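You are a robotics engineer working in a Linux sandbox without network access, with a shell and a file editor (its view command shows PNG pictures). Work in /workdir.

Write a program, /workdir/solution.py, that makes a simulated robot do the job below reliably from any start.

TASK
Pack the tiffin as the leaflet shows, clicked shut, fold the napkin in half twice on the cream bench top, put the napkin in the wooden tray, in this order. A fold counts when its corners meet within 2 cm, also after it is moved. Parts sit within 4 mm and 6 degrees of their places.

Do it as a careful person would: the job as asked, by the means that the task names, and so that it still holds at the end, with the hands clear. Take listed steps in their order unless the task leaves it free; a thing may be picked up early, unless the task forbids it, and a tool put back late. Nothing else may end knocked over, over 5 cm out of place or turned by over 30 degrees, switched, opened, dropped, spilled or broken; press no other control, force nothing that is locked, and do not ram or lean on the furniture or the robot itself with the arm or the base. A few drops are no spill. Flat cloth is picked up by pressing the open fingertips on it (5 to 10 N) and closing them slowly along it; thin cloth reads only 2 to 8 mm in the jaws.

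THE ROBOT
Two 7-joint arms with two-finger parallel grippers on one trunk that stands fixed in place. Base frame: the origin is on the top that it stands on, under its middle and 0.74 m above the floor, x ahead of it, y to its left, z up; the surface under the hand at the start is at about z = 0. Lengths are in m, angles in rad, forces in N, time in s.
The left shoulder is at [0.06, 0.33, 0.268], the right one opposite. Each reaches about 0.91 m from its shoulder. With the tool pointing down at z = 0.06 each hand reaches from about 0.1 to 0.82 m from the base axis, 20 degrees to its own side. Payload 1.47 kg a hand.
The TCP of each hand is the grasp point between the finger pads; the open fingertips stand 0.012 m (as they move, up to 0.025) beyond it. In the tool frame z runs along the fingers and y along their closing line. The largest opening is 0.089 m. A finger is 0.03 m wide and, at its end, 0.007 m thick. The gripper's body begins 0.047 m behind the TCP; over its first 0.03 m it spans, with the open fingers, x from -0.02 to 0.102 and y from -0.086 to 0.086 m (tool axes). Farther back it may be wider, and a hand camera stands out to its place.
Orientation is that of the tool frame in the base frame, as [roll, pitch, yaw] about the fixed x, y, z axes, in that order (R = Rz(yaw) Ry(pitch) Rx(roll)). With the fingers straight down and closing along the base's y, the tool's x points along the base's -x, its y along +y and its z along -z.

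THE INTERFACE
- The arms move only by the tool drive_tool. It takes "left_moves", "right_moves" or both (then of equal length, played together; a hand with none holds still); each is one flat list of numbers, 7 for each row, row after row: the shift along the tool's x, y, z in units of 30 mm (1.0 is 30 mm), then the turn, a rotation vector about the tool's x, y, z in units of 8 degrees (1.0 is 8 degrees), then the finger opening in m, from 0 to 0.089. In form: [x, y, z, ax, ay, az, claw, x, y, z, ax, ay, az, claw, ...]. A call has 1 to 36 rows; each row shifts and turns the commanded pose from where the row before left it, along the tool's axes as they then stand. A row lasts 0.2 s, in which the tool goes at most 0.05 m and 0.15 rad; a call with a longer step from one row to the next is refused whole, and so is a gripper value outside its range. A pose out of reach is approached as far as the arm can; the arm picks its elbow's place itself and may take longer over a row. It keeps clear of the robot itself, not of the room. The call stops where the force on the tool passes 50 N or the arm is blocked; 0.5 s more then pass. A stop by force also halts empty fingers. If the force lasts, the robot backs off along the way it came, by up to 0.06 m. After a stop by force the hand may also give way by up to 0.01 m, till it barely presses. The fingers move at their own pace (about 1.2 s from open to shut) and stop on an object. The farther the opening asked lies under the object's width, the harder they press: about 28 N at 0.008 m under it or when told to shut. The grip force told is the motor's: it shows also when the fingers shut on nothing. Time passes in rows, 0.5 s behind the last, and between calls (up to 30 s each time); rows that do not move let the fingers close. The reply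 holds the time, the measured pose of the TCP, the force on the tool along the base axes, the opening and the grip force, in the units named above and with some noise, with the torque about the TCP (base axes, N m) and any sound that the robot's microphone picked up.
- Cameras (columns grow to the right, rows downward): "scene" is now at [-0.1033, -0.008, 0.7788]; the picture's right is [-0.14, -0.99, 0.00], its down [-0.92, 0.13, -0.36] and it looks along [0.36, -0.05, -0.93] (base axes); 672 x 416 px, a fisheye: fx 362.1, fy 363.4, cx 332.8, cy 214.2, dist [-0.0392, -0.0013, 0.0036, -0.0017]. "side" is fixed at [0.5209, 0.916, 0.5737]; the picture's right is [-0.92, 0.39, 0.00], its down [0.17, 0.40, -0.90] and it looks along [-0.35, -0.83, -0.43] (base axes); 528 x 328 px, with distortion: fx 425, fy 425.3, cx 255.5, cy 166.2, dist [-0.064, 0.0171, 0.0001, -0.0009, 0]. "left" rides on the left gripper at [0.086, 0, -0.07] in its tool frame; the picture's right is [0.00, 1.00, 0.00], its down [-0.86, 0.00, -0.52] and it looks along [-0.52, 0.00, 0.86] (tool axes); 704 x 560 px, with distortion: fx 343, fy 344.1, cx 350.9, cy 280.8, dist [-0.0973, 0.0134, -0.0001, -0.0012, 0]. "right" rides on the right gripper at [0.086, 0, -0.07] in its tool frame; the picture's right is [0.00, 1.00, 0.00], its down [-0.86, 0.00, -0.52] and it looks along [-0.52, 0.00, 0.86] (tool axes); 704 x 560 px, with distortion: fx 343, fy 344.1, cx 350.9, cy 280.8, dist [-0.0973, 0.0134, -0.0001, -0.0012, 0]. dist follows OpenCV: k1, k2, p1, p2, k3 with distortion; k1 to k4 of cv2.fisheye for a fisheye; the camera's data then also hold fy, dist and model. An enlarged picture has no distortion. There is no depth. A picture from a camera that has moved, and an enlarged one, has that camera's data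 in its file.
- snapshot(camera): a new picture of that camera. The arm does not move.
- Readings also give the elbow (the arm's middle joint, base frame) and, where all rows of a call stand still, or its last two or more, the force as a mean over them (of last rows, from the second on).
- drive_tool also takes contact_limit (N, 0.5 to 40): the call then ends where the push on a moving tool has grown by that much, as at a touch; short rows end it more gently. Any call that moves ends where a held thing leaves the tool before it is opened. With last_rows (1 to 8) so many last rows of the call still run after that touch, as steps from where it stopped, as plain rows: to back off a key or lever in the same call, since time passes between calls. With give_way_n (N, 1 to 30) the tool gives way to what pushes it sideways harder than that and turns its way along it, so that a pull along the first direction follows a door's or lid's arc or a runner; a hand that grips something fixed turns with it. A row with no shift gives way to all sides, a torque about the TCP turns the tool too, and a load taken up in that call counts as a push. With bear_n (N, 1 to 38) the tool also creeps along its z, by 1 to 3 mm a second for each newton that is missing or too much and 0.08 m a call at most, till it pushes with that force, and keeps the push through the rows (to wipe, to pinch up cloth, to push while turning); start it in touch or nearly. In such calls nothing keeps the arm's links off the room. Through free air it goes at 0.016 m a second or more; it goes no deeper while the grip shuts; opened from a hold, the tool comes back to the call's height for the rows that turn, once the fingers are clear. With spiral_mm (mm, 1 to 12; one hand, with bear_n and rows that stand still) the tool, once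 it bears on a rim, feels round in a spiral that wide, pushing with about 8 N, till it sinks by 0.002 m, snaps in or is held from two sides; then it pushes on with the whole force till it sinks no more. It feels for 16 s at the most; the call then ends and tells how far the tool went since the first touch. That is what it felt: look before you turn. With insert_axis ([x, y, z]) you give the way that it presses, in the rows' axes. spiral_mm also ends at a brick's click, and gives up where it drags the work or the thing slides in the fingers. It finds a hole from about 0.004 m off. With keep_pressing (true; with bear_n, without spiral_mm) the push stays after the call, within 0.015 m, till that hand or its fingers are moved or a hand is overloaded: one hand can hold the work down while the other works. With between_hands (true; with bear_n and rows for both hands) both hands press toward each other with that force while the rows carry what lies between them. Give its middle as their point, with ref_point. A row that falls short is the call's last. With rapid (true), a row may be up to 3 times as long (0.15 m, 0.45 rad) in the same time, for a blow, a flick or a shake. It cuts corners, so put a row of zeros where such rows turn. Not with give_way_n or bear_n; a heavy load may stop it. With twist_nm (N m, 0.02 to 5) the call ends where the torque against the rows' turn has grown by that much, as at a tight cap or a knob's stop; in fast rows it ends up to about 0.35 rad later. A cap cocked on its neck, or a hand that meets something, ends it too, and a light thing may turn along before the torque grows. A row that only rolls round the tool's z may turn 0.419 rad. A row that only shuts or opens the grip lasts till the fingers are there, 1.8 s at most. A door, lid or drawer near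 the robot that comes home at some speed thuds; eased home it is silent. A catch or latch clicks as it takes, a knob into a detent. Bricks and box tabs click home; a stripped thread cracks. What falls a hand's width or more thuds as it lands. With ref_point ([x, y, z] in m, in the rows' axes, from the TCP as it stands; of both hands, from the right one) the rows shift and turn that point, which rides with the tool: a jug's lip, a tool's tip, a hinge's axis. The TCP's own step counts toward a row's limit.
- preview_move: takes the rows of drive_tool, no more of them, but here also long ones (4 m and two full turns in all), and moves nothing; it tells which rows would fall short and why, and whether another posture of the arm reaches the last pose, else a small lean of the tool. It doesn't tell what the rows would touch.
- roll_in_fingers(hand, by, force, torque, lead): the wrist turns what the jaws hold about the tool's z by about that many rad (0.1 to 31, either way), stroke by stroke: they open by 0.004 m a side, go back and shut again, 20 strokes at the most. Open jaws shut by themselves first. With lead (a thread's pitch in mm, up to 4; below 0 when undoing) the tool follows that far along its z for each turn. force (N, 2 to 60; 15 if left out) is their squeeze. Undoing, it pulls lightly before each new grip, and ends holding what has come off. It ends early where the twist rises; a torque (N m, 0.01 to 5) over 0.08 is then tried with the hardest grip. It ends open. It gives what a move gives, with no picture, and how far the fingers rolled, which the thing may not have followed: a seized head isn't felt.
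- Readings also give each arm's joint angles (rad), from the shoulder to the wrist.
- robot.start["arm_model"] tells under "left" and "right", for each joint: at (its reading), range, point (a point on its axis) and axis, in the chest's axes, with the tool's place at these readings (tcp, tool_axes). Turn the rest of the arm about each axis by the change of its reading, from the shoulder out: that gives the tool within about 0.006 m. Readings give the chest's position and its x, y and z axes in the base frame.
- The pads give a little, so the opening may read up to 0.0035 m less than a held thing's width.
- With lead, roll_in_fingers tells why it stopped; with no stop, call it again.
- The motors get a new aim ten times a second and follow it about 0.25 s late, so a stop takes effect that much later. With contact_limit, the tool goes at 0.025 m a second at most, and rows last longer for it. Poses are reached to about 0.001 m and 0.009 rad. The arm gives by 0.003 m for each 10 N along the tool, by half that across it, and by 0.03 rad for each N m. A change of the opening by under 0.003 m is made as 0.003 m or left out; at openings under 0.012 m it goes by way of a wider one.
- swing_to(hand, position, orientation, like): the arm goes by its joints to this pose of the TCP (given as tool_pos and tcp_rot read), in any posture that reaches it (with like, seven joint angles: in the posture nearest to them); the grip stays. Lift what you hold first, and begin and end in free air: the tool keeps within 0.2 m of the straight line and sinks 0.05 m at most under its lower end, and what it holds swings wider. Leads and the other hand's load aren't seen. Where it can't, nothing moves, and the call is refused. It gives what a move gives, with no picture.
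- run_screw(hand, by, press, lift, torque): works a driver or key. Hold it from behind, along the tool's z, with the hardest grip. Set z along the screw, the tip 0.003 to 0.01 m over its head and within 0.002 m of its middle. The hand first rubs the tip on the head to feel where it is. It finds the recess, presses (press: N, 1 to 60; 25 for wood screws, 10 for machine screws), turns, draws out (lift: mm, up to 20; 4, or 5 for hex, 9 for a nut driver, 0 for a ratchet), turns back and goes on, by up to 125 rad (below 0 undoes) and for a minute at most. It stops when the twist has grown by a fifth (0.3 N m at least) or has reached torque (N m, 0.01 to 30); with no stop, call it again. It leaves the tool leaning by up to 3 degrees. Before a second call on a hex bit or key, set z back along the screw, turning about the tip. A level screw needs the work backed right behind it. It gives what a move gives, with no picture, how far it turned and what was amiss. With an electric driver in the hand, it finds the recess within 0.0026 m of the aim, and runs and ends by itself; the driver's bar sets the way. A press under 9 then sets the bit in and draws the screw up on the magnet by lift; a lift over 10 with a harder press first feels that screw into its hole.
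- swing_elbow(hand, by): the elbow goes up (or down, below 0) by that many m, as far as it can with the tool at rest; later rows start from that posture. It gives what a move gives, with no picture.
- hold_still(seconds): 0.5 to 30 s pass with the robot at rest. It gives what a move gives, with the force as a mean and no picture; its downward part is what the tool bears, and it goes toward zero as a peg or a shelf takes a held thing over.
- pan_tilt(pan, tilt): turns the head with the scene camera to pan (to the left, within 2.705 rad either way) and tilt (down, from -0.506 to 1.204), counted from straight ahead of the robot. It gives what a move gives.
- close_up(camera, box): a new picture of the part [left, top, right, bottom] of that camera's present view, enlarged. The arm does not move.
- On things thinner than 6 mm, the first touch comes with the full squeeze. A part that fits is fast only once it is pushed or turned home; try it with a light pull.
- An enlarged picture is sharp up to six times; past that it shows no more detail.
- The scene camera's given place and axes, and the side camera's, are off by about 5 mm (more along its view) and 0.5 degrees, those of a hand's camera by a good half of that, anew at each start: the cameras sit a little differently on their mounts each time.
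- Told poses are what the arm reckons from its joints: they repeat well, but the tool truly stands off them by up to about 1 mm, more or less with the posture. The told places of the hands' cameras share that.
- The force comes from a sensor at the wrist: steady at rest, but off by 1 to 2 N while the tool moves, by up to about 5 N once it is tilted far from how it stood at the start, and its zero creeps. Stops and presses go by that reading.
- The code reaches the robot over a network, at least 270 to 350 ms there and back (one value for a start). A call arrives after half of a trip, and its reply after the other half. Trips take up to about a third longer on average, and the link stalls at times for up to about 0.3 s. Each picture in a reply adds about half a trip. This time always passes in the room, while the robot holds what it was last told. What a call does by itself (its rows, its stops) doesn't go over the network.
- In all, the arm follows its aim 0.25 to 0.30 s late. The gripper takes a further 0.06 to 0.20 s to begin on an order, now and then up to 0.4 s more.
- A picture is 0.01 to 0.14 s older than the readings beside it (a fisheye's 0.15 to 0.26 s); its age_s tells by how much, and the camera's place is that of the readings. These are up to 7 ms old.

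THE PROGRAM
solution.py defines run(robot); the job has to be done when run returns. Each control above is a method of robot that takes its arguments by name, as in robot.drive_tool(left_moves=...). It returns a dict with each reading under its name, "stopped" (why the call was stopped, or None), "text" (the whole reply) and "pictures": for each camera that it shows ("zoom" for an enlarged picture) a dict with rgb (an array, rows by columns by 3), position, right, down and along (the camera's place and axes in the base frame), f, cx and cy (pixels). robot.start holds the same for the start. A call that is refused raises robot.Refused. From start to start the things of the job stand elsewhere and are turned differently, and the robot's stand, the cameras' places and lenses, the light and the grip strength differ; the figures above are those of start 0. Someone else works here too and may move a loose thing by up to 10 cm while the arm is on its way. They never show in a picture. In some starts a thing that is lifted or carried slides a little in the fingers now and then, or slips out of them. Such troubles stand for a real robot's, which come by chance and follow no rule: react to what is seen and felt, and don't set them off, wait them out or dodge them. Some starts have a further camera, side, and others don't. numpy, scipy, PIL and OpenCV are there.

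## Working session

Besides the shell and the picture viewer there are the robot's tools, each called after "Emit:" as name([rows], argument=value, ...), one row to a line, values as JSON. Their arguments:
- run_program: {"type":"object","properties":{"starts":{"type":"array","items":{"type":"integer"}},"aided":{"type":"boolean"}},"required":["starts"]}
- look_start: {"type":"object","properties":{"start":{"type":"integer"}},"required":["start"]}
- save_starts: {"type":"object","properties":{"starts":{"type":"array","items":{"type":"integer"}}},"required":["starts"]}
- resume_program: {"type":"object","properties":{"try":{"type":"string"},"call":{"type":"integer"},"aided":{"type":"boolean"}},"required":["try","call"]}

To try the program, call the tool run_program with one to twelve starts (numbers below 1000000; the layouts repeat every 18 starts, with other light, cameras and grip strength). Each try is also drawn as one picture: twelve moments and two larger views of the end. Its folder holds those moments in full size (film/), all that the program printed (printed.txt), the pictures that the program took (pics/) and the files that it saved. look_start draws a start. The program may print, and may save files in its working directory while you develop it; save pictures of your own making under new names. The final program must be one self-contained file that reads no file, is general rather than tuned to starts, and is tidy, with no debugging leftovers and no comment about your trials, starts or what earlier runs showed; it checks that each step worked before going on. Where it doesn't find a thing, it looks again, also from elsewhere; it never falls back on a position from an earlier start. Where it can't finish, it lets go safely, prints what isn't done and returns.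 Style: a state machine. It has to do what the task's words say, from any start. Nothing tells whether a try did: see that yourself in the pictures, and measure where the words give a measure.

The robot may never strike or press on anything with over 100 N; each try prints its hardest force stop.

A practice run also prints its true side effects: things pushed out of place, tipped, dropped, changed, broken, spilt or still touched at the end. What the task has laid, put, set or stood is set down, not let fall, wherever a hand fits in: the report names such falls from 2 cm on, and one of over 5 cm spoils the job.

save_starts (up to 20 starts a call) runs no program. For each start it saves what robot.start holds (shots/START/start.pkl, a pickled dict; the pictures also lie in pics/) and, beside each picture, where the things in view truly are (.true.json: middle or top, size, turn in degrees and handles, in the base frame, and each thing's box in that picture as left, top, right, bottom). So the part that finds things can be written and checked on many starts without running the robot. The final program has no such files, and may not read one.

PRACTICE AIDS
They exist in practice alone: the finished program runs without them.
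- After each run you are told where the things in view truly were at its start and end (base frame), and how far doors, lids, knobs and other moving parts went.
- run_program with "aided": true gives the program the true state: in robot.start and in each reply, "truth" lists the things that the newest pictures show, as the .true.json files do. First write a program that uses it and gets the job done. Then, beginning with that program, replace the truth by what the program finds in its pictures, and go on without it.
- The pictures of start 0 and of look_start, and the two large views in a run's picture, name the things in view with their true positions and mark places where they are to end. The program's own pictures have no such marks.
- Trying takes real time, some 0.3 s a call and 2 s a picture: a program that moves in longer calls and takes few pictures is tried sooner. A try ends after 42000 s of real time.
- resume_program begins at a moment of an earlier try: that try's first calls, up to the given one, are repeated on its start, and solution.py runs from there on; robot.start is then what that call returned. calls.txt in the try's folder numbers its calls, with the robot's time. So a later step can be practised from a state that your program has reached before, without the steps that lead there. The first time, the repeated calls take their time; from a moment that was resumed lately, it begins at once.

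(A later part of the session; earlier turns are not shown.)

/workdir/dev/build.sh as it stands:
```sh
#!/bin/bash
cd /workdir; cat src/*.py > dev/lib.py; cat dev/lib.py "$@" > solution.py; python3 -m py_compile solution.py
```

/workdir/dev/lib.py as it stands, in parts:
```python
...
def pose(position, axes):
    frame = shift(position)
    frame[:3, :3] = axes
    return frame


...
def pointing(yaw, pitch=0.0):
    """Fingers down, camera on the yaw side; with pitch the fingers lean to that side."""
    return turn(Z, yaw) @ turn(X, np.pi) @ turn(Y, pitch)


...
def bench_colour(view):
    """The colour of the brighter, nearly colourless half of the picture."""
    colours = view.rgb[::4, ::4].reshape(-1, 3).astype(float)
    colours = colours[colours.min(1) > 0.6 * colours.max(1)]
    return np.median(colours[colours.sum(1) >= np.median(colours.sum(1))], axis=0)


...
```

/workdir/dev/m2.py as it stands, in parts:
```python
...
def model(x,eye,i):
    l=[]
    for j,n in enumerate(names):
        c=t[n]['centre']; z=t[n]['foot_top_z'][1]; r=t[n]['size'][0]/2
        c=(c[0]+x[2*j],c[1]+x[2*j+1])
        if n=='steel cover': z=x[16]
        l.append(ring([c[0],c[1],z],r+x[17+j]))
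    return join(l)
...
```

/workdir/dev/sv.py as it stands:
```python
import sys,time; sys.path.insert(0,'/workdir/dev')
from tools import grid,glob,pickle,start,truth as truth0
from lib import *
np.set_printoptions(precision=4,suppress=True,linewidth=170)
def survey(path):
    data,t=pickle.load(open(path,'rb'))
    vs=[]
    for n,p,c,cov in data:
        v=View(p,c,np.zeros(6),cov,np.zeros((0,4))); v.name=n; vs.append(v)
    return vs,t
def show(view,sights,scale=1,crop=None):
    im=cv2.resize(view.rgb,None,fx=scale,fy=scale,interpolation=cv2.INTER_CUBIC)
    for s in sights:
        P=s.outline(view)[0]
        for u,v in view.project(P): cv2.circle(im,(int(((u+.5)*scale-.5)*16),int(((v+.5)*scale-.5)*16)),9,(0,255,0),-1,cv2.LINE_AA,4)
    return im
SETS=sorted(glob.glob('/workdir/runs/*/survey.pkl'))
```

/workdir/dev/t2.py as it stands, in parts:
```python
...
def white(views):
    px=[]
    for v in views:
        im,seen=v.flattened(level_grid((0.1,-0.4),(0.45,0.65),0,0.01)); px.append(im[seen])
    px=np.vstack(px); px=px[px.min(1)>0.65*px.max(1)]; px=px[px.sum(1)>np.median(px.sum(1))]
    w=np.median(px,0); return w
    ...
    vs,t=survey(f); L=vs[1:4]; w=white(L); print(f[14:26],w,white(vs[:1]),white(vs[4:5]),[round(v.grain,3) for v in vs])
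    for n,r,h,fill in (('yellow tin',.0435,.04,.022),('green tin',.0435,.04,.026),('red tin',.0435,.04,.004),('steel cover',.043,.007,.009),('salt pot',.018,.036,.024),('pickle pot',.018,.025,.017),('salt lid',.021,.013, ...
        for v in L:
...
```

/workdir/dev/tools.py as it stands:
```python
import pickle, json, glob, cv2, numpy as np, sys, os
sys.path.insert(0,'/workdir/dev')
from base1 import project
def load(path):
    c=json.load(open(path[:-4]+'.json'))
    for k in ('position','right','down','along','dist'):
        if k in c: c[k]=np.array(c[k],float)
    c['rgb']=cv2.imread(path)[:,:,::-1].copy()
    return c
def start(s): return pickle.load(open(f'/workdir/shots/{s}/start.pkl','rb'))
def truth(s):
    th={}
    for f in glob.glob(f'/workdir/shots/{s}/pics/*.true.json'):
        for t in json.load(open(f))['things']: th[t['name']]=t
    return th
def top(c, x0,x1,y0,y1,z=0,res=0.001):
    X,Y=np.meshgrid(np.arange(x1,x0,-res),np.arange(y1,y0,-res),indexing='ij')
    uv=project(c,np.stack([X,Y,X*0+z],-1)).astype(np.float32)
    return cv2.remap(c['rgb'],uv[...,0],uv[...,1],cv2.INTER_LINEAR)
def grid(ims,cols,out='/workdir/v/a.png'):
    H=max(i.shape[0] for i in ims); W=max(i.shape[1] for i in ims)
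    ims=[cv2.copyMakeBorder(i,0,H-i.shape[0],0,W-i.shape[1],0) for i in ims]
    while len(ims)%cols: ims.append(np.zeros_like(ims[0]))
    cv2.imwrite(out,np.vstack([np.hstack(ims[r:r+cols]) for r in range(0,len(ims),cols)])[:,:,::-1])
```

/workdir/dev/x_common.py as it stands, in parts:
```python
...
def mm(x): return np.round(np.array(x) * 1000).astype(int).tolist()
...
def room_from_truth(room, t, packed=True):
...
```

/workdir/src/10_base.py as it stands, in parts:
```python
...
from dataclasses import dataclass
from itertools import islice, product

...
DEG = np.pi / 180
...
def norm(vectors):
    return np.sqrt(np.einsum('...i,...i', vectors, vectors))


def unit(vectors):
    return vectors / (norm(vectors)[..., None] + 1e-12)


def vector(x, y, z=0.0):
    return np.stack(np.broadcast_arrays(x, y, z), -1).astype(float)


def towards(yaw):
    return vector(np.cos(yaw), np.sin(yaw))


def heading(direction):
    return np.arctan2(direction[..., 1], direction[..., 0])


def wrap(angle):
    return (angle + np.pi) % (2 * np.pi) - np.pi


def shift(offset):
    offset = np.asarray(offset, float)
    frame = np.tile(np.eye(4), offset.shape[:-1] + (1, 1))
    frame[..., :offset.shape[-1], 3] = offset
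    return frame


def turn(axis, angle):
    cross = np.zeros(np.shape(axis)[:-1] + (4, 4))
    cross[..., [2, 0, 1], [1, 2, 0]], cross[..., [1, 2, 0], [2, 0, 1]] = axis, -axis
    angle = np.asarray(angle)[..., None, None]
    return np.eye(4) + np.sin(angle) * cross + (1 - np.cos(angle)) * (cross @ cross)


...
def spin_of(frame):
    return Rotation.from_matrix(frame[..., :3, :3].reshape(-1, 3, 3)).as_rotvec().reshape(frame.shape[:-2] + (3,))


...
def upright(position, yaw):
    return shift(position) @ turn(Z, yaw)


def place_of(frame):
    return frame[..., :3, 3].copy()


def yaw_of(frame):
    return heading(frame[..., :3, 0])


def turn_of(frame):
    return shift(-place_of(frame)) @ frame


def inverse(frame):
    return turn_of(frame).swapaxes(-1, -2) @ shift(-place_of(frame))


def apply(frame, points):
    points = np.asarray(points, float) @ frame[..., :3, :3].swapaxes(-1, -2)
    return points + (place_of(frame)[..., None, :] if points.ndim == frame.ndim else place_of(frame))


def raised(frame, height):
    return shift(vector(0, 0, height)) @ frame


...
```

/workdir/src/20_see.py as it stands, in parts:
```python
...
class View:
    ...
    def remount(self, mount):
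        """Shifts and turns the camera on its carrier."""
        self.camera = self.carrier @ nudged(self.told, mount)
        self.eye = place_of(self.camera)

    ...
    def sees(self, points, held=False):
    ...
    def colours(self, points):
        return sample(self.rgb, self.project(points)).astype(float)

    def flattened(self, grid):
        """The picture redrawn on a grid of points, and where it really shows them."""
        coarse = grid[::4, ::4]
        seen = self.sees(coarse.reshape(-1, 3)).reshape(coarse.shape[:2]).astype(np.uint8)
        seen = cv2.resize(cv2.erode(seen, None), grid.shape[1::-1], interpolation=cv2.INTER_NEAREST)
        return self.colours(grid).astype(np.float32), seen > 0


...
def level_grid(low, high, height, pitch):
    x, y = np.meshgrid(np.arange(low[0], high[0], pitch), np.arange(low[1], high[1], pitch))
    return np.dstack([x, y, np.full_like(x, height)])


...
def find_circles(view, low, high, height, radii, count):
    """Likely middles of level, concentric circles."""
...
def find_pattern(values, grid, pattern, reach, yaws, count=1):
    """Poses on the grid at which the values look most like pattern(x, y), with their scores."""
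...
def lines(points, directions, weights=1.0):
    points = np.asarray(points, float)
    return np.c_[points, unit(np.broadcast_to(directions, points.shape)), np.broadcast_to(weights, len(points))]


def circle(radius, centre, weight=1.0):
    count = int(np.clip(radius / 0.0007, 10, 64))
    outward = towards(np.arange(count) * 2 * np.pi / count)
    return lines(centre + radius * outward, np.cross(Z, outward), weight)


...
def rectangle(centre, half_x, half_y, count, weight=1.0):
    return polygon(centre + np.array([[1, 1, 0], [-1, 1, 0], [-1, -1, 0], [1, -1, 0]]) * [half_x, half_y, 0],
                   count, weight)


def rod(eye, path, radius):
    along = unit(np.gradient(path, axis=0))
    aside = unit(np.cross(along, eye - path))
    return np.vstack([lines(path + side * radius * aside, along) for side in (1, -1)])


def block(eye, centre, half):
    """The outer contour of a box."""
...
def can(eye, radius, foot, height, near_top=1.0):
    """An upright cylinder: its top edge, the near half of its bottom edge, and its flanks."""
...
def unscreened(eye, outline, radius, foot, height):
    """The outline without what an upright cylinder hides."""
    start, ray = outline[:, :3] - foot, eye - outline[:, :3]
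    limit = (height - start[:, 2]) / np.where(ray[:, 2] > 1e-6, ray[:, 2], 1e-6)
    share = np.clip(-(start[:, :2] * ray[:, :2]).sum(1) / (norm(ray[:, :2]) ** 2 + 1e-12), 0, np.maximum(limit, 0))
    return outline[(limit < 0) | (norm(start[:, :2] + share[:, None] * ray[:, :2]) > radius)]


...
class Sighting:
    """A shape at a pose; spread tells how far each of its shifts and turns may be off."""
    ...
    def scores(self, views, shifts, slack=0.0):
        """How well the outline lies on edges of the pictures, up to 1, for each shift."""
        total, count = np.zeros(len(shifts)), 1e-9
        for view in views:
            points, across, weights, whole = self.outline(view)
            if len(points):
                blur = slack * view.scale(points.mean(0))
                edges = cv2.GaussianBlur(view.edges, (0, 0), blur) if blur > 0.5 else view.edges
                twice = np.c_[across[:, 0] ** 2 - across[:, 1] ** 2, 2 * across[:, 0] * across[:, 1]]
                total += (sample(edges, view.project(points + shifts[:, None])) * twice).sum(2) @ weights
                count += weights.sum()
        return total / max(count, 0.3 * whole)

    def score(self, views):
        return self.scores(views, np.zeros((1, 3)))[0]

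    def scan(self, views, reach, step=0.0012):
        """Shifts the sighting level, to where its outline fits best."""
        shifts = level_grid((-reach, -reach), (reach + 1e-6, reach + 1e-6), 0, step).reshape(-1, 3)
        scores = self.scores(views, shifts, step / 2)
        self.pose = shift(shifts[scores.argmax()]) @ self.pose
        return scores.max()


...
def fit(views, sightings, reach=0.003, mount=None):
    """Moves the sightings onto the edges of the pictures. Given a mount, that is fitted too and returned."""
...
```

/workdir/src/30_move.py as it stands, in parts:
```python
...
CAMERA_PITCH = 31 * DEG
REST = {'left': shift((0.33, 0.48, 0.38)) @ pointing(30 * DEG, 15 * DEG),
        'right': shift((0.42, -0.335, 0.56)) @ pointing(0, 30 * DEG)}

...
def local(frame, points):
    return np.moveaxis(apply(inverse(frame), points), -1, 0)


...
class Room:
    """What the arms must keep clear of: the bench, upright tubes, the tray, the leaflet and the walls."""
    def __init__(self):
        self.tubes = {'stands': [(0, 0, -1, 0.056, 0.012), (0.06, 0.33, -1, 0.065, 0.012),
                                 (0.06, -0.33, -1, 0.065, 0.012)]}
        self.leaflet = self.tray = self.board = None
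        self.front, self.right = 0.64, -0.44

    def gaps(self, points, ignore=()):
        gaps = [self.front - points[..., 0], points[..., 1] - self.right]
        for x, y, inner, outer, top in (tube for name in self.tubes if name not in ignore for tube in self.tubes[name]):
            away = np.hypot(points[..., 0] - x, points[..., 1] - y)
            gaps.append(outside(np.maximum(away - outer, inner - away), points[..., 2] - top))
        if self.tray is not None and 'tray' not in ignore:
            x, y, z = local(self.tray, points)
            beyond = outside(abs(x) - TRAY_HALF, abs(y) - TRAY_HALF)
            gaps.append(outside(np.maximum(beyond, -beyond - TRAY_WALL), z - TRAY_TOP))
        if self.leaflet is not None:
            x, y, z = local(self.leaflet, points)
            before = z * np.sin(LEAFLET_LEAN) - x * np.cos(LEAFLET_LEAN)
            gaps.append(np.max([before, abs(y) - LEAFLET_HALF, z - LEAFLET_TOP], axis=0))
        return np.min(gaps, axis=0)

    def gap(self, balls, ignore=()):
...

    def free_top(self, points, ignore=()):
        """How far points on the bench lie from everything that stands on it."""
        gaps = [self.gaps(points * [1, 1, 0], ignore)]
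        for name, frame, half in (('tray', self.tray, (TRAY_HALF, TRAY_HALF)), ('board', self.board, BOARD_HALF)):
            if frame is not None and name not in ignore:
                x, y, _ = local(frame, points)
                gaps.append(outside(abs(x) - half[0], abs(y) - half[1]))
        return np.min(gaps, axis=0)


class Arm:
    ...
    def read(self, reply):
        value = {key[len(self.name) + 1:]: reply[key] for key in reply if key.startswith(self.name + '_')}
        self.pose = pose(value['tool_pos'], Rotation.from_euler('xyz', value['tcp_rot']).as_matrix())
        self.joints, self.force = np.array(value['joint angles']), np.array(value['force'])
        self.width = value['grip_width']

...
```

View /workdir/v/a.png

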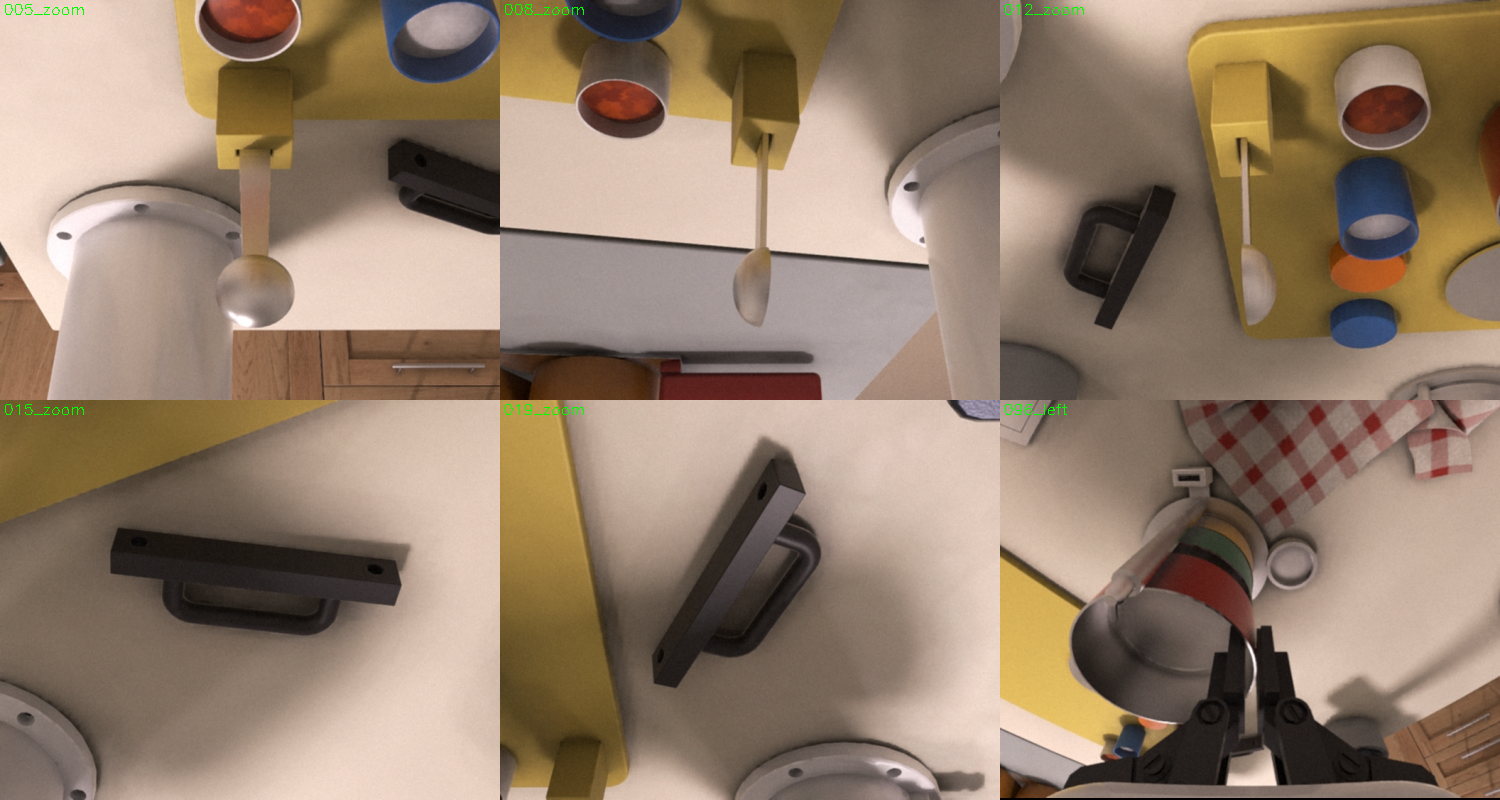

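```bash
cd /workdir && python3 - <<'E'
s = open('src/20_see.py').read()
s = s[:s.index("\n\nLEAFLET_HALF")] + "\n"
open('src/20_see.py', 'w').write(s.rstrip('\n') + '\n')
E
cat > src/25_shapes.py <<'E'


# ------------------------------------------------------ the things' shapes

LEAFLET_HALF, LEAFLET_LENGTH, LEAFLET_LEAN, LEAFLET_TOP = 0.21, 0.3, 30 * DEG, 0.266
TRAY_HALF, TRAY_WALL, TRAY_TOP, TRAY_FLOOR = 0.113, 0.008, 0.022, 0.005
BOARD_HALF, BOARD_TOP = np.array([0.17, 0.125]), 0.009
POSTS, POST_RADIUS, POST_SHOULDER, POST_TOP = vector([0.0507, -0.0507], 0), 0.0048, 0.142, 0.153
SALT_RING, SLOT, SLOT_TOP = vector(0, -0.0785), vector(0.0744, 0), 0.035
TIN_RADIUS, TIN_PITCH = 0.0435, 0.036
BAR_HALF, LOOP_HALF, LOOP_TOP, LOOP_RADIUS = np.array([0.061, 0.009, 0.0058]), 0.035, 0.036, 0.0044
LYING = shift(0.01 * Z) @ turn(X, 99 * DEG)
BOWL, BOWL_SIZE, HOLDER_FLOOR, HOLDER_TOP = 0.093 * Z, np.array([0.0104, 0.0135, 0.0135]), 0.013, 0.045

# Hue (middle and spread, degrees), then the ranges of saturation and brightness, beside the bench's white.
COLOURS = {'yellow': (42, 14, 0.45, 1, 0.1, 9), 'green': (110, 54, 0.25, 1, 0.05, 9), 'red': (5, 24, 0.45, 1, 0.1, 9),
           'blue': (218, 24, 0.22, 1, 0.05, 9), 'orange': (22, 12, 0.3, 1, 0.3, 9), 'pale': (0, 180, 0, 0.22, 0.3, 9),
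           'black': (0, 180, 0, 1, 0, 0.4), 'board': (50, 8, 0.28, 0.75, 0.4, 9), 'wood': (31, 9, 0.33, 0.72, 0.25, 9)}


def has_colour(colours, white, name):
    hue, spread, dull, vivid, dark, bright = COLOURS[name]
    hsv = cv2.cvtColor((colours / white).astype(np.float32).reshape(-1, 1, 3), cv2.COLOR_RGB2HSV)
    h, s, v = np.moveaxis(hsv.reshape(colours.shape), -1, 0)
    return (abs(wrap((h - hue) * DEG)) <= spread * DEG) & (s >= dull) & (s <= vivid) & (v >= dark) & (v <= bright)


@dataclass
class Part:
    """A round part: its size and colours, where its foot belongs in the carrier, and how it is held."""
    name: str
    radius: float
    height: float
    wall: str
    top: str
    seat: np.ndarray
    hold: np.ndarray  # the middle of the fingertips, from the foot
    width: float      # what the jaws read on it
    room: float       # how much wider they open to take it

    def shape(self, eye):
        if self.name != 'cover':
            return can(eye, self.radius, 0.002 * Z, self.height - 0.002)
        return np.vstack([circle(self.radius, 0.006 * Z), can(eye, self.width / 2, 0.02 * Z, 0.006)])

    def patches(self, eye):
        """Points that should show its wall's colour, and points that should show its top's."""
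        around = towards(heading(eye) + np.linspace(-0.6, 0.6, 7))
        shows_wall = self.wall != self.top and norm(eye[:2]) - self.radius > 0.2 * eye[2]
        wall = np.vstack([self.radius * around + share * self.height * Z for share in (0.4, 0.65)])
        top = self.height * Z + self.radius * np.vstack([share * around for share in (0.2, 0.5)])
        return (wall[:len(wall) * shows_wall], self.wall), (top, self.top)


def tin(colour, top, level):
    return Part(colour + ' tin', TIN_RADIUS, 0.04, colour, top, (0.005 + level * TIN_PITCH) * Z,
                vector(0, 0.0405, 0.025), 0.006, 0.016)


PARTS = [tin('yellow', 'yellow', 0), tin('green', 'pale', 1), tin('red', 'pale', 2),
         Part('salt pot', 0.018, 0.036, 'blue', 'pale', SALT_RING + 0.004 * Z, 0.02 * Z, 0.036, 0.018),
         Part('pickle pot', 0.018, 0.025, 'pale', 'red', 0.081 * Z, 0.011 * Z, 0.0345, 0.018),
         Part('salt lid', 0.021, 0.013, 'blue', 'blue', SALT_RING + 0.031 * Z, 0.003 * Z, 0.0416, 0.018),
         Part('pickle lid', 0.021, 0.013, 'orange', 'orange', 0.097 * Z, 0.003 * Z, 0.0416, 0.018),
         Part('cover', 0.043, 0.026, 'pale', 'pale', 0.113 * Z, 0.016 * Z, 0.0192, 0.02)]


def leaflet_shape(eye):
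    """The sheet's edges and its printed frame; the origin is the middle of its foot, x runs behind it."""
    up = vector(np.sin(LEAFLET_LEAN), 0, np.cos(LEAFLET_LEAN))
    rows = [lines(np.outer(np.linspace(-0.2, 0.2, 30), Y) + rise * up, Y) for rise in (0, 0.097, 0.1845, 0.2715, 0.3)]
    columns = [lines(np.outer(np.linspace(low, 0.27, 20), up) + aside * Y, up)
               for aside, low in ((-0.21, 0.01), (-0.101, 0.1), (0, 0.1), (0.101, 0.01), (0.21, 0.01))]
    return np.vstack(rows + columns) + [0, 0, 0.004, 0, 0, 0, 0]


def straight_sides(half_x, half_y, height):
    outline = rectangle(height * Z, half_x, half_y, 40)
    return outline[(abs(outline[:, 0]) < half_x - 0.02) | (abs(outline[:, 1]) < half_y - 0.02)]


def board_shape(eye):
    return straight_sides(*BOARD_HALF, BOARD_TOP)


def tray_shape(eye):
    return straight_sides(TRAY_HALF, TRAY_HALF, TRAY_TOP)


def carrier_shape(eye, stack=0.0):
    """The carrier, with tins up to this height."""
    found = [circle(0.058, 0.004 * Z), circle(0.023, SALT_RING + 0.011 * Z), rectangle(SLOT + SLOT_TOP * Z, 0.0055, 0.011, 5)]
    for post in POSTS:
        found += [rod(eye, post + np.outer(np.linspace(0.015, POST_SHOULDER - 0.003, 25), Z), POST_RADIUS)]
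    if stack:
        return np.vstack([unscreened(eye, np.vstack(found), TIN_RADIUS, 0 * Z, stack),
                          can(eye, TIN_RADIUS, 0.008 * Z, stack - 0.008)])
    return np.vstack(found + [circle(0.045, 0.007 * Z), circle(0.0405, 0.007 * Z), circle(0.0194, SALT_RING + 0.011 * Z)])


def handle_shape(eye):
    """The origin lies in the middle of the bar's underside; x runs along the bar and z into the loop."""
    bend = [(LOOP_HALF - 0.01 + 0.01 * np.cos(a), LOOP_TOP - 0.01 + 0.01 * np.sin(a)) for a in np.linspace(0, np.pi / 2, 5)]
    half = np.array([(LOOP_HALF, 0.018), (LOOP_HALF, 0.022), *bend, *((x, LOOP_TOP) for x in (0.02, 0.014, 0.008, 0.003))])
    x, z = np.vstack([half, half[::-1] * [-1, 1]]).T
    return np.vstack([block(eye, BAR_HALF[2] * Z, BAR_HALF), rod(eye, vector(x, 0, z), LOOP_RADIUS)])


def spoon_shape(eye):
    """The origin is the end of the stem; z runs to the bowl and x into its dome."""
    rise, angles = np.linspace(0.036, 0.078, 15), np.linspace(0, 2 * np.pi, 33)
    ray = unit((eye - BOWL) / BOWL_SIZE)
    aside = unit(np.cross(ray, Z))
    contour = BOWL_SIZE * (np.outer(np.cos(angles), aside) + np.outer(np.sin(angles), np.cross(ray, aside)))
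    dome = lines(BOWL + contour, np.gradient(contour, axis=0))[contour[:, 0] > 0]
    rim = BOWL_SIZE * vector(0, np.cos(angles), np.sin(angles))
    rim = lines(BOWL + rim, np.gradient(rim, axis=0))[(eye[0] < 0) | (rim @ ray > 0)]
    stem = [lines(vector(-0.0011 * side * np.sign(eye[0] * eye[1]), side * (0.0065 - 0.019 * rise), rise), Z)
            for side in (1, -1)]
    return np.vstack([dome, rim, *stem])
E
cat > src/40_find.py <<'E'


# ---------------------------------------------------------- finding things

BENCH = vector(0.02, -0.75), vector(0.7, 0.75)


def best_fit(views, guesses, reach, merit=lambda sighting: 0.0, step=0.0012, keep=4):
    """Slides each guess to where it fits, refines the likeliest, and gives the best with its merit."""
    merits = np.array([guess.scan(views, reach, step) + merit(guess) for guess in guesses])
    likely = [guesses[i] for i in np.argsort(-merits)[:keep]]
    for guess in likely:
        fit(views, [guess], 2.5 * step)
    return max(((guess, guess.score(views) + merit(guess)) for guess in likely), key=lambda found: found[1],
               default=(None, 0.0))


def colour_map(view, name, low, high, height, pitch):
    """A grid, and on it 1 where the picture has this colour, 0 where not and 0.4 where it shows nothing."""
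    grid = level_grid(low, high, height, pitch)
    image, seen = view.flattened(grid)
    return np.where(seen, has_colour(image, view.white, name), 0.4), grid


def find_slab(views, shape, colour, half, height):
    """The board or the tray: a rectangle of one colour."""
    def pattern(x, y):
        beyond = np.maximum(abs(x) - half[0], abs(y) - half[1])
        return np.where(beyond < 0, 1.0, -1.0) * (abs(beyond) < 0.03)

    def share(sighting):
        points = apply(sighting.pose, level_grid(-np.array(half), half, height, 0.01).reshape(-1, 3))
        return colour_share(views, [(points, colour)])

    guesses = [Sighting(shape, raised(frame, -height)) for view in views
               for _, frame in find_pattern(*colour_map(view, colour, *BENCH, height, 0.005), pattern, 0.26,
                                            np.arange(-90, 90, 4) * DEG)]
    return best_fit(views, guesses, 0.012, share, 0.003)


def find_leaflet(views):
    guesses = []
    for view, yaw in product(views, np.arange(-24, 25, 4) * DEG):
        guesses.append(Sighting(leaflet_shape, upright((0.5, 0), yaw)))
        shifts = level_grid((-0.14, -0.4), (0.14, 0.4), 0, 0.006).reshape(-1, 3)
        guesses[-1].pose = shift(shifts[guesses[-1].scores([view], shifts, 0.003).argmax()]) @ guesses[-1].pose
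    return best_fit(views, guesses, 0.009, step=0.003)


def colour_share(views, patches):
    """The share of the patches' points that show their colour."""
    shares = []
    for points, colour in patches:
        hits = [has_colour(view.colours(points), view.white, colour)[view.sees(points)] for view in views if len(points)]
        shares += [np.concatenate(hits).mean()] if sum(map(len, hits)) else []
    return np.mean(shares or 0.0)


def find_carrier(views, room, stack, low, high):
    shape = partial(carrier_shape, stack=stack)
    rings = (stack, [TIN_RADIUS]) if stack else (0.006, [0.058, 0.045, 0.0405])
    middles = distinct([middle for view in views for middle in find_circles(view, low, high, *rings, 4)])
    guesses = [Sighting(shape, upright(room.on_ground(middle), yaw))
               for middle, yaw in product(middles, np.arange(0, 360, 10) * DEG)]
    return best_fit(views, guesses, 0.006, step=0.002)


def distinct(points):
    return [point for i, point in enumerate(points) if all(norm(point - other) > 0.008 for other in points[:i])]


def part_colours(views, part, sighting):
    shares = [colour_share([view], [(apply(sighting.pose, points), colour)
                                    for points, colour in part.patches(apply(inverse(sighting.pose), view.eye))])
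              for view in views if view.sees(place_of(sighting.pose)[None] + part.height * Z)[0]]
    return np.mean(shares or 0.0)


def find_part(views, room, part, low, high):
    rim = BOARD_TOP / 2 + (0.006 if part.name == 'cover' else part.height)
    middles = distinct([middle for view in views for middle in find_circles(view, low, high, rim, [part.radius], 7)])
    guesses = [Sighting(part.shape, shift(room.on_ground(middle))) for middle in middles
               if room.free_of(middle, 'carrier') > part.radius / 2]
    return best_fit(views, guesses, 0.007, partial(part_colours, views, part))


def find_handle(views, room, low, high):
    """The handle, lying or standing, also with one end on the board."""
    def pattern(x, y):
        beyond = np.maximum(abs(x) - BAR_HALF[0], abs(y) - 0.007)
        return np.where(beyond < 0, 1.0, -1.0) * ((beyond < 0) | (beyond > 0.012))

    def blackness(sighting):
        along = np.outer(np.linspace(-1, 1, 12), X)
        points = np.vstack([0.055 * along + BAR_HALF[2] * Z, 0.024 * along + LOOP_TOP * Z])
        return colour_share(views, [(apply(sighting.pose, points), 'black')])

    guesses = []
    for view in views:
        for _, bar in find_pattern(*colour_map(view, 'black', low, high, 0.014, 0.002), pattern, 0.085,
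                                   np.arange(0, 180, 5) * DEG, 2):
            for frame, posture in product((bar, bar @ turn(Z, np.pi)), (LYING, np.eye(4))):
                ends = np.array([room.on_ground(apply(frame, end * BAR_HALF[0] * X)) for end in (-1, 1)])
                slope = turn(Y, (ends[0, 2] - ends[1, 2]) / (2 * BAR_HALF[0]))
                guesses.append(Sighting(handle_shape, upright(ends.mean(0), yaw_of(frame)) @ slope @ posture,
                                        (0.005, 0.005, 0.002, 0.06, 0.06, 0.05)))
    return best_fit(views, guesses, 0.016, blackness, 0.0016)


def find_spoon(views, room):
    """The spoon, upright in the holder on the board."""
    shifts = apply(turn_of(room.board), level_grid(-BOARD_HALF, BOARD_HALF, 0, 0.002).reshape(-1, 3))
    guesses = []
    for yaw in np.arange(0, 360, 30) * DEG:
        probe = Sighting(spoon_shape, room.board @ upright(HOLDER_FLOOR * Z, yaw))
        guesses += [Sighting(spoon_shape, shift(shifts[i]) @ probe.pose, (0.005, 0.005, 0.001, 0.02, 0.02, 0.2))
                    for i in np.argsort(-probe.scores(views, shifts, 0.001))[:3]]
    return best_fit(views, guesses, 0.004, step=0.001)
E
python3 - <<'E'
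s = open('/workdir/src/10_base.py').read()
s = s.replace("from itertools import islice, product", "from functools import partial\nfrom itertools import islice, product")
open('/workdir/src/10_base.py', 'w').write(s)
s = open('/workdir/src/30_move.py').read()
s = s.replace('''    def free_top(self, points, ignore=()):''', '''    def on_ground(self, point):
        """The point set down on the board or on the bench."""
        on_board = self.board is not None and (abs(local(self.board, point)[:2]) < BOARD_HALF).all()
        return vector(point[0], point[1], BOARD_TOP * on_board)

    def free_of(self, point, name):
        """How far the point lies beside this thing."""
        return min((norm(point[:2] - (x, y)) - outer for x, y, _, outer, _ in self.tubes.get(name, ())), default=1.0)

    def free_top(self, points, ignore=()):''')
open('/workdir/src/30_move.py', 'w').write(s)
E
dev/build.sh && cat > dev/p2.py <<'E'
from sv import *
exec(open('/workdir/dev/x_common.py').read())
def err(s, F): d = inverse(F) @ s.pose; return f'{mm(place_of(d))} {spin_of(d)[2] / DEG:.1f}'
for path in SETS:
    vs, t = survey(path); W = {}
    for v in vs: v.white = W.setdefault(v.name, bench_colour(v))
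    true = Room(); C = room_from_truth(true, t); print(path[-18:-11], end=' ')
    for name, f, F in (('board', lambda v: find_slab(v, board_shape, 'board', BOARD_HALF, BOARD_TOP), true.board), ('tray', lambda v: find_slab(v, tray_shape, 'wood', (TRAY_HALF,) * 2, TRAY_TOP), true.tray),
                    ('leaflet', find_leaflet, true.leaflet), ('carrier', lambda v: find_carrier(v, true, 0, *BENCH), C)):
        t0 = time.time(); s, q = f([vs[4]]); print(name, err(s, F), f'q{q:.2f} {time.time() - t0:.1f}s', end=' | ')
    print()
E
cd dev && python3 p2.py
```

```text
_start1 board [0, -5, 0] -0.1 q1.12 0.1s | tray [6, 1, 0] 89.6 q1.89 0.1s | leaflet [5, 2, 0] -0.3 q0.52 1.5s | carrier [-146, 37, 9] 5.6 q0.47 0.5s | 
start12 board [3, 1, 0] 0.2 q1.23 0.1s | tray [1, 0, 0] 0.7 q1.95 0.1s | leaflet [5, 4, 1] -0.5 q0.58 1.6s | carrier [-19, 196, 9] -170.9 q0.38 0.6s | 
start17 board [225, -3, 0] 4.6 q0.53 0.1s | tray [7, 5, 0] 89.5 q1.87 0.2s | leaflet [9, -8, 0] -0.1 q0.57 1.8s | carrier [-230, -70, 9] -159.0 q0.35 0.6s | 
_start2 board [3, -1, 0] 0.0 q1.13 0.1s | tray [0, -2, 0] 0.1 q1.91 0.1s | leaflet [2, -2, 0] 0.4 q0.61 1.8s | carrier [-90, 187, 9] -49.6 q0.49 0.7s | 
start24 board [9, -2, -1] 0.1 q1.28 0.2s | tray [-3, 7, 0] 178.7 q1.76 0.2s | leaflet [10, 1, 0] 0.1 q0.60 1.7s | carrier [716, -332, 0] 85.2 q0.47 0.8s | 
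_start5 board [9, 8, 0] -2.1 q1.10 0.2s | tray [-6, -9, 0] -0.9 q1.90 0.2s | leaflet [-3, 2, 0] 0.0 q0.51 1.7s | carrier [-365, -22, 9] 88.6 q0.36 0.6s | 
```

```bash
cd /workdir/dev && cat > p3.py <<'E'
from sv import *
exec(open('/workdir/dev/x_common.py').read())
def err(s, F): d = inverse(F) @ s.pose; return f'{mm(place_of(d))} {spin_of(d)[2] / DEG:.0f}'
for path in SETS:
    vs, t = survey(path); W = {}
    for v in vs: v.white = W.setdefault(v.name, bench_colour(v))
    true = Room(); C = room_from_truth(true, t); print(path[-18:-11], end=' ')
    for v in (vs[4], vs[2]):
        P = apply(true.board, straight_sides(0.16, 0.118, BOARD_TOP)[:, :3]); c = v.colours(P)[v.sees(P)]
        hsv = cv2.cvtColor((c / v.white).astype(np.float32)[:, None], cv2.COLOR_RGB2HSV)[:, 0]; print(np.quantile(hsv, [0.3, 0.7], axis=0).T.round(2).tolist(), end=' ')
    print()
    for i in (0, 2, 3, 4, 5):
        s, q = find_carrier([vs[i]], true, 0, *BENCH); ref = Sighting(carrier_shape, C.copy()); r = ref.scan([vs[i]], 0.012)
        print(f'  {i}:', err(s, C), f'q{q:.2f}/{r:.2f}', end='')
    print()
E
python3 p3.py
```

```text
_start1 [[44.51, 48.4], [0.3, 0.54], [0.61, 0.82]] [[47.47, 50.29], [0.43, 0.53], [0.67, 0.97]] 
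  0: [-146, 37, 9] -119 q0.66/0.53  2: [-291, 172, 9] -29 q0.49/0.62  3: [-170, 172, 9] 171 q0.42/0.58  4: [-146, 37, 9] 6 q0.47/0.41  5: [3, 0, -1] 0 q0.75/0.59
start12 [[48.37, 49.85], [0.46, 0.52], [0.58, 0.8]] [[46.19, 48.06], [0.43, 0.54], [0.79, 1.05]] 
  0: [-20, 195, 9] -140 q0.61/0.48  2: [109, 313, 9] -120 q0.40/0.40  3: [-18, 183, 9] 171 q0.34/0.40  4: [-19, 196, 9] -171 q0.38/0.28  5: [2, 1, 0] 0 q0.65/0.51
start17 [[41.82, 50.17], [0.07, 0.54], [0.62, 0.93]] [[45.55, 49.75], [0.38, 0.54], [0.45, 0.82]] 
  0: [492, 119, 0] 23 q0.34/0.20  2: [-229, 44, 9] -38 q0.44/0.51  3: [0, 4, 0] -0 q0.62/0.61  4: [-230, -70, 9] -159 q0.35/0.44  5: [8, 7, 0] 2 q0.60/0.58
_start2 [[45.62, 49.94], [0.35, 0.54], [0.62, 0.9]] [[46.72, 50.84], [0.35, 0.49], [0.54, 1.0]] 
  0: [-1, -4, 0] 1 q0.54/0.54  2: [-54, 370, 9] 50 q0.39/0.58  3: [0, 0, 0] -0 q0.56/0.55  4: [-90, 187, 9] -50 q0.49/0.52  5: [2, -3, -1] 0 q0.77/0.68
start24 [[46.38, 49.36], [0.44, 0.55], [0.45, 0.62]] [[48.99, 50.28], [0.48, 0.57], [0.57, 0.7]] 
  0: [127, -220, 9] 37 q0.45/0.54  2: [746, -295, 0] 108 q0.51/0.49  3: [-4, 2, 1] -4 q0.56/0.62  4: [716, -332, 0] 85 q0.47/0.33  5: [-4, -7, 0] 2 q0.65/0.69
_start5 [[43.95, 48.65], [0.36, 0.53], [0.57, 0.74]] [[47.36, 50.23], [0.38, 0.51], [0.54, 0.91]] 
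  0: [-1, 0, 0] 1 q0.55/0.57  2: [-231, 117, 9] -76 q0.41/0.50  3: [2, -6, 1] 2 q0.59/0.62  4: [-365, -22, 9] 89 q0.36/0.42  5: [-3, -10, 0] 4 q0.52/0.59
```

```bash
cd /workdir && python3 - <<'E'
s = open('/workdir/src/20_see.py').read()
s = s.replace("return total / max(count, 0.3 * whole)", "return total / max(count, 0.5 * whole)")
open('/workdir/src/20_see.py', 'w').write(s)
s = open('/workdir/src/30_move.py').read()
s = s.replace("""REST = {'left': shift((0.33, 0.48, 0.38)) @ pointing(30 * DEG, 15 * DEG),
        'right': shift((0.42, -0.335, 0.56)) @ pointing(0, 30 * DEG)}""", """REST = {name: shift((0.42, y, 0.56)) @ pointing(0, 30 * DEG) for name, y in (('left', 0.44), ('right', -0.335))}""")
s = s.replace("self.front, self.right = 0.64, -0.44", "self.front, self.right = 0.62, -0.44")
open('/workdir/src/30_move.py', 'w').write(s)
s = open('/workdir/src/40_find.py').read()
s = s.replace("""    middles = distinct([middle for view in views for middle in find_circles(view, low, high, *rings, 4)])
    guesses = [Sighting(shape, upright(room.on_ground(middle), yaw))
               for middle, yaw in product(middles, np.arange(0, 360, 10) * DEG)]
    return best_fit(views, guesses, 0.006, step=0.002)
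""", """    middles = distinct([middle for view in views for middle in find_circles(view, low, high, *rings, 40)
                        if stack or room.free_top(middle, list(room.tubes)[1:]) > 0.02])
    guesses = [Sighting(shape, upright(room.on_ground(middle), yaw))
               for middle, yaw in product(middles[:10], np.arange(0, 360, 10) * DEG)]
    return best_fit(views, guesses, 0.006, step=0.002)
""")
open('/workdir/src/40_find.py', 'w').write(s)
E
dev/build.sh; cd dev; sed -i "s/true = Room(); C = room_from_truth(true, t); print(path\[-18:-11\], end=' ')/true = Room(); C = room_from_truth(true, t); print(path[-18:-11], end=' ')/; s/for v in (vs\[4\], vs\[2\]):/for v in ():/" p3.py; python3 p3.py | grep -v '^.start'
cat > p4.py <<'E'
from sv import *
exec(open('/workdir/dev/x_common.py').read())
def calibrate(views, C):
    s = Sighting(carrier_shape, C.copy(), (0.005, 0.005, 0.0002, 0.001, 0.001, 0.05)); mount = np.zeros(6)
    for reach in (0.006, 0.003): mount = fit(views, [s], reach, mount)
    return s, mount
for path in SETS:
    vs, t = survey(path); W = {}
    for v in vs: v.white = W.setdefault(v.name, bench_colour(v))
    room = Room(); C = room_from_truth(room, t); del room.tubes['tiffin']
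    s, q = find_carrier([vs[6]], room, 0, place_of(C) - 0.1, place_of(C) + 0.1)
    s, mount = calibrate([vs[6], vs[7], vs[2], vs[3]], s.pose); vs[1].remount(mount)
    print(path[-18:-11], 'carrier', (place_of(inverse(C) @ s.pose) * 1000).round(1), round(spin_of(inverse(C) @ s.pose)[2] / DEG, 1), [round(s.score([v]), 2) for v in vs[6:]], (mount * 1000).round(1))
    views = vs[1:4]; low, high = place_of(room.board) - 0.3, place_of(room.board) + 0.3; t0 = time.time()
    for p in PARTS:
        s, q = find_part(views, room, p, low, high); k = t[p.name.replace('cover', 'steel cover')]
        print(p.name[:8], mm(place_of(s.pose) - [*k['centre'][:2], k['foot_top_z'][0]]), f'{s.score(views):.2f}/{q - s.score(views):.2f}', end=' ')
    print(f'{time.time() - t0:.0f}s'); t0 = time.time()
    s, q = find_handle(views, room, low, high); k = t['carrying handle']; print('  handle', mm(apply(s.pose, 0.0185 * Z) - k['centre']), round(yaw_of(s.pose) / DEG), k['yaw'], round(np.arccos(s.pose[2, 2]) / DEG), f'{s.score(views):.2f}/{q - s.score(views):.2f} {time.time() - t0:.0f}s', end=' '); t0 = time.time()
    s, q = find_spoon(views, room); k = t['tiffin spoon']; print('spoon', mm(apply(s.pose, (0.005, 0, 0.053)) - k['centre']), round(yaw_of(s.pose) / DEG), k['yaw'], f'{q:.2f} {time.time() - t0:.0f}s')
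E
python3 p4.py
```

```text
  0: [3, -2, 0] 1 q0.53/0.53  2: [-3, 2, -1] 0 q0.62/0.62  3: [1, 1, -1] -0 q0.62/0.58  4: [2, 1, 0] -0 q0.41/0.41  5: [3, 0, -1] 0 q0.75/0.59
start12 
  0: [1, 4, 0] -1 q0.48/0.48  2: [4, 3, 0] 10 q0.42/0.40  3: [3, -5, -1] 0 q0.45/0.40  4: [2, 4, 0] -1 q0.27/0.28  5: [2, 1, 0] 0 q0.65/0.51
start17 
  0: [71, -201, 0] -59 q0.30/0.12  2: [-3, 3, 0] 0 q0.50/0.51  3: [0, 4, 0] -0 q0.62/0.61  4: [12, 1, 0] -4 q0.42/0.44  5: [8, 7, 0] 2 q0.60/0.58
  0: [-1, -4, 0] 1 q0.54/0.54  2: [-2, 0, 0] 3 q0.56/0.58  3: [0, 0, 0] -0 q0.56/0.55  4: [3, -1, 0] 1 q0.50/0.52  5: [2, -3, -1] 0 q0.77/0.68
start24 
  0: [-5, 4, 0] 3 q0.45/0.54  2: [746, -295, 0] 108 q0.51/0.49  3: [-4, 3, 1] 3 q0.54/0.62  4: [716, -332, 0] 85 q0.47/0.33  5: [-4, -7, 0] 2 q0.65/0.69
  0: [-1, 0, 0] 1 q0.55/0.57  2: [6, -1, 1] 1 q0.53/0.50  3: [2, -6, 1] 2 q0.59/0.62  4: [-4, -6, 0] -2 q0.44/0.42  5: [-3, -10, 0] 4 q0.52/0.59
_start1 carrier [-1.   0.4 -2.3] 0.0 [np.float64(0.77), np.float64(0.78)] [ 1.3 -0.3 -1.4 -0.  -5.4 -0.4]
yellow t [1, 0, -1] 0.75/1.00 green ti [0, 0, 0] 0.78/1.00 red tin [0, 1, -2] 0.90/0.98 salt pot [0, 1, -1] 0.82/0.81 pickle p [-1, 0, 0] 0.74/0.54 salt lid [0, 2, -1] 0.92/1.00 pickle l [2, 2, -1] 0.78/1.00 cover [0, 1, -1] 0.79/1.00 3s
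  handle [-2, -1, -2] 128 128.0 95 0.70/1.00 1s spoon [1, 2, -1] -2 -92.0 0.69 5s
start12 carrier [ 1.  -1.1 -1.8] 0.1 [np.float64(0.58), np.float64(0.51)] [ 1.   0.3 -2.2 -0.7 -9.8 -0.4]
yellow t [3, -1, -2] 0.76/1.00 green ti [1, -1, -1] 0.75/1.00 red tin [1, -1, -2] 0.88/0.99 salt pot [1, 0, -1] 0.81/0.89 pickle p [1, -2, -1] 0.70/0.56 salt lid [1, 0, -1] 0.89/1.00 pickle l [3, 0, -1] 0.75/1.00 cover [1, -1, -1] 0.76/1.00 4s
  handle [1, 2, -2] -8 -7.0 108 0.61/1.00 1s spoon [180, -76, 0] 118 -90.0 0.12 6s
start17 carrier [2.1 2.1 0.9] 0.2 [np.float64(0.68), np.float64(0.38)] [  2.5   1.1   1.9   3.9 -12.8  -9.1]
yellow t [0, 2, 0] 0.73/1.00 green ti [0, 3, 1] 0.86/1.00 red tin [-3, 1, 0] 0.66/1.00 salt pot [-2, 1, 1] 0.77/0.87 pickle p [85, -217, 0] 0.55/0.50 salt lid [-1, 1, 1] 0.88/1.00 pickle l [0, 3, 0] 0.78/1.00 cover [-2, 2, 2] 0.78/1.00 4s
  handle [1, 1, 3] -43 -44.0 106 0.76/0.69 1s spoon [0, 0, 2] 4 -90.0 0.72 5s
_start2 carrier [-0.8 -1.1 -0.3] -0.2 [np.float64(0.71), np.float64(0.69)] [ 0.4  2.  -0.2  2.   0.8  1. ]
yellow t [0, -1, -2] 0.81/1.00 green ti [0, 0, -1] 0.79/1.00 red tin [-1, 0, -2] 0.87/0.98 salt pot [-1, 1, -1] 0.85/0.98 pickle p [0, 1, 0] 0.61/0.60 salt lid [-1, 0, -1] 0.90/1.00 pickle l [-1, -1, 0] 0.73/1.00 cover [-1, 0, -1] 0.80/1.00 3s
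  handle [-3, -2, -1] 160 160.0 97 0.70/0.47 1s spoon [214, -169, -1] -131 -90.0 0.31 5s
start24 carrier [-0.1  0.8  0.3] -0.1 [np.float64(0.79), np.float64(0.83)] [-3.2 -1.4  6.2 -4.  -1.4  1.3]
yellow t [1, -2, -1] 0.87/1.00 green ti [0, 0, 0] 0.86/1.00 red tin [1, -1, -1] 0.90/0.95 salt pot [0, -1, 0] 0.89/0.99 pickle p [-1, -1, 0] 0.74/0.52 salt lid [0, 0, -1] 0.94/1.00 pickle l [-1, 0, -1] 0.87/1.00 cover [0, -1, 0] 0.83/1.00 3s
  handle [-3, -1, -1] 101 102.0 99 0.62/0.93 1s spoon [2, -1, 0] 1 -90.0 0.62 5s
_start5 carrier [-0.  -1.2  0.3] 0.3 [np.float64(0.65), np.float64(0.67)] [-3.2 -2.8  4.6  3.5  2.5  0.7]
yellow t [1, 0, -1] 0.83/0.97 green ti [1, 1, -1] 0.84/1.00 red tin [-2, 0, -1] 0.86/0.98 salt pot [-1, 2, -1] 0.84/0.99 pickle p [-1, 0, 0] 0.67/0.56 salt lid [-1, 0, -1] 0.89/1.00 pickle l [1, 1, -1] 0.74/1.00 cover [-1, 1, -1] 0.80/1.00 3s
  handle [-3, -1, 0] 143 143.0 96 0.69/0.48 1s spoon [0, 2, -1] -3 -94.0 0.69 6s
```

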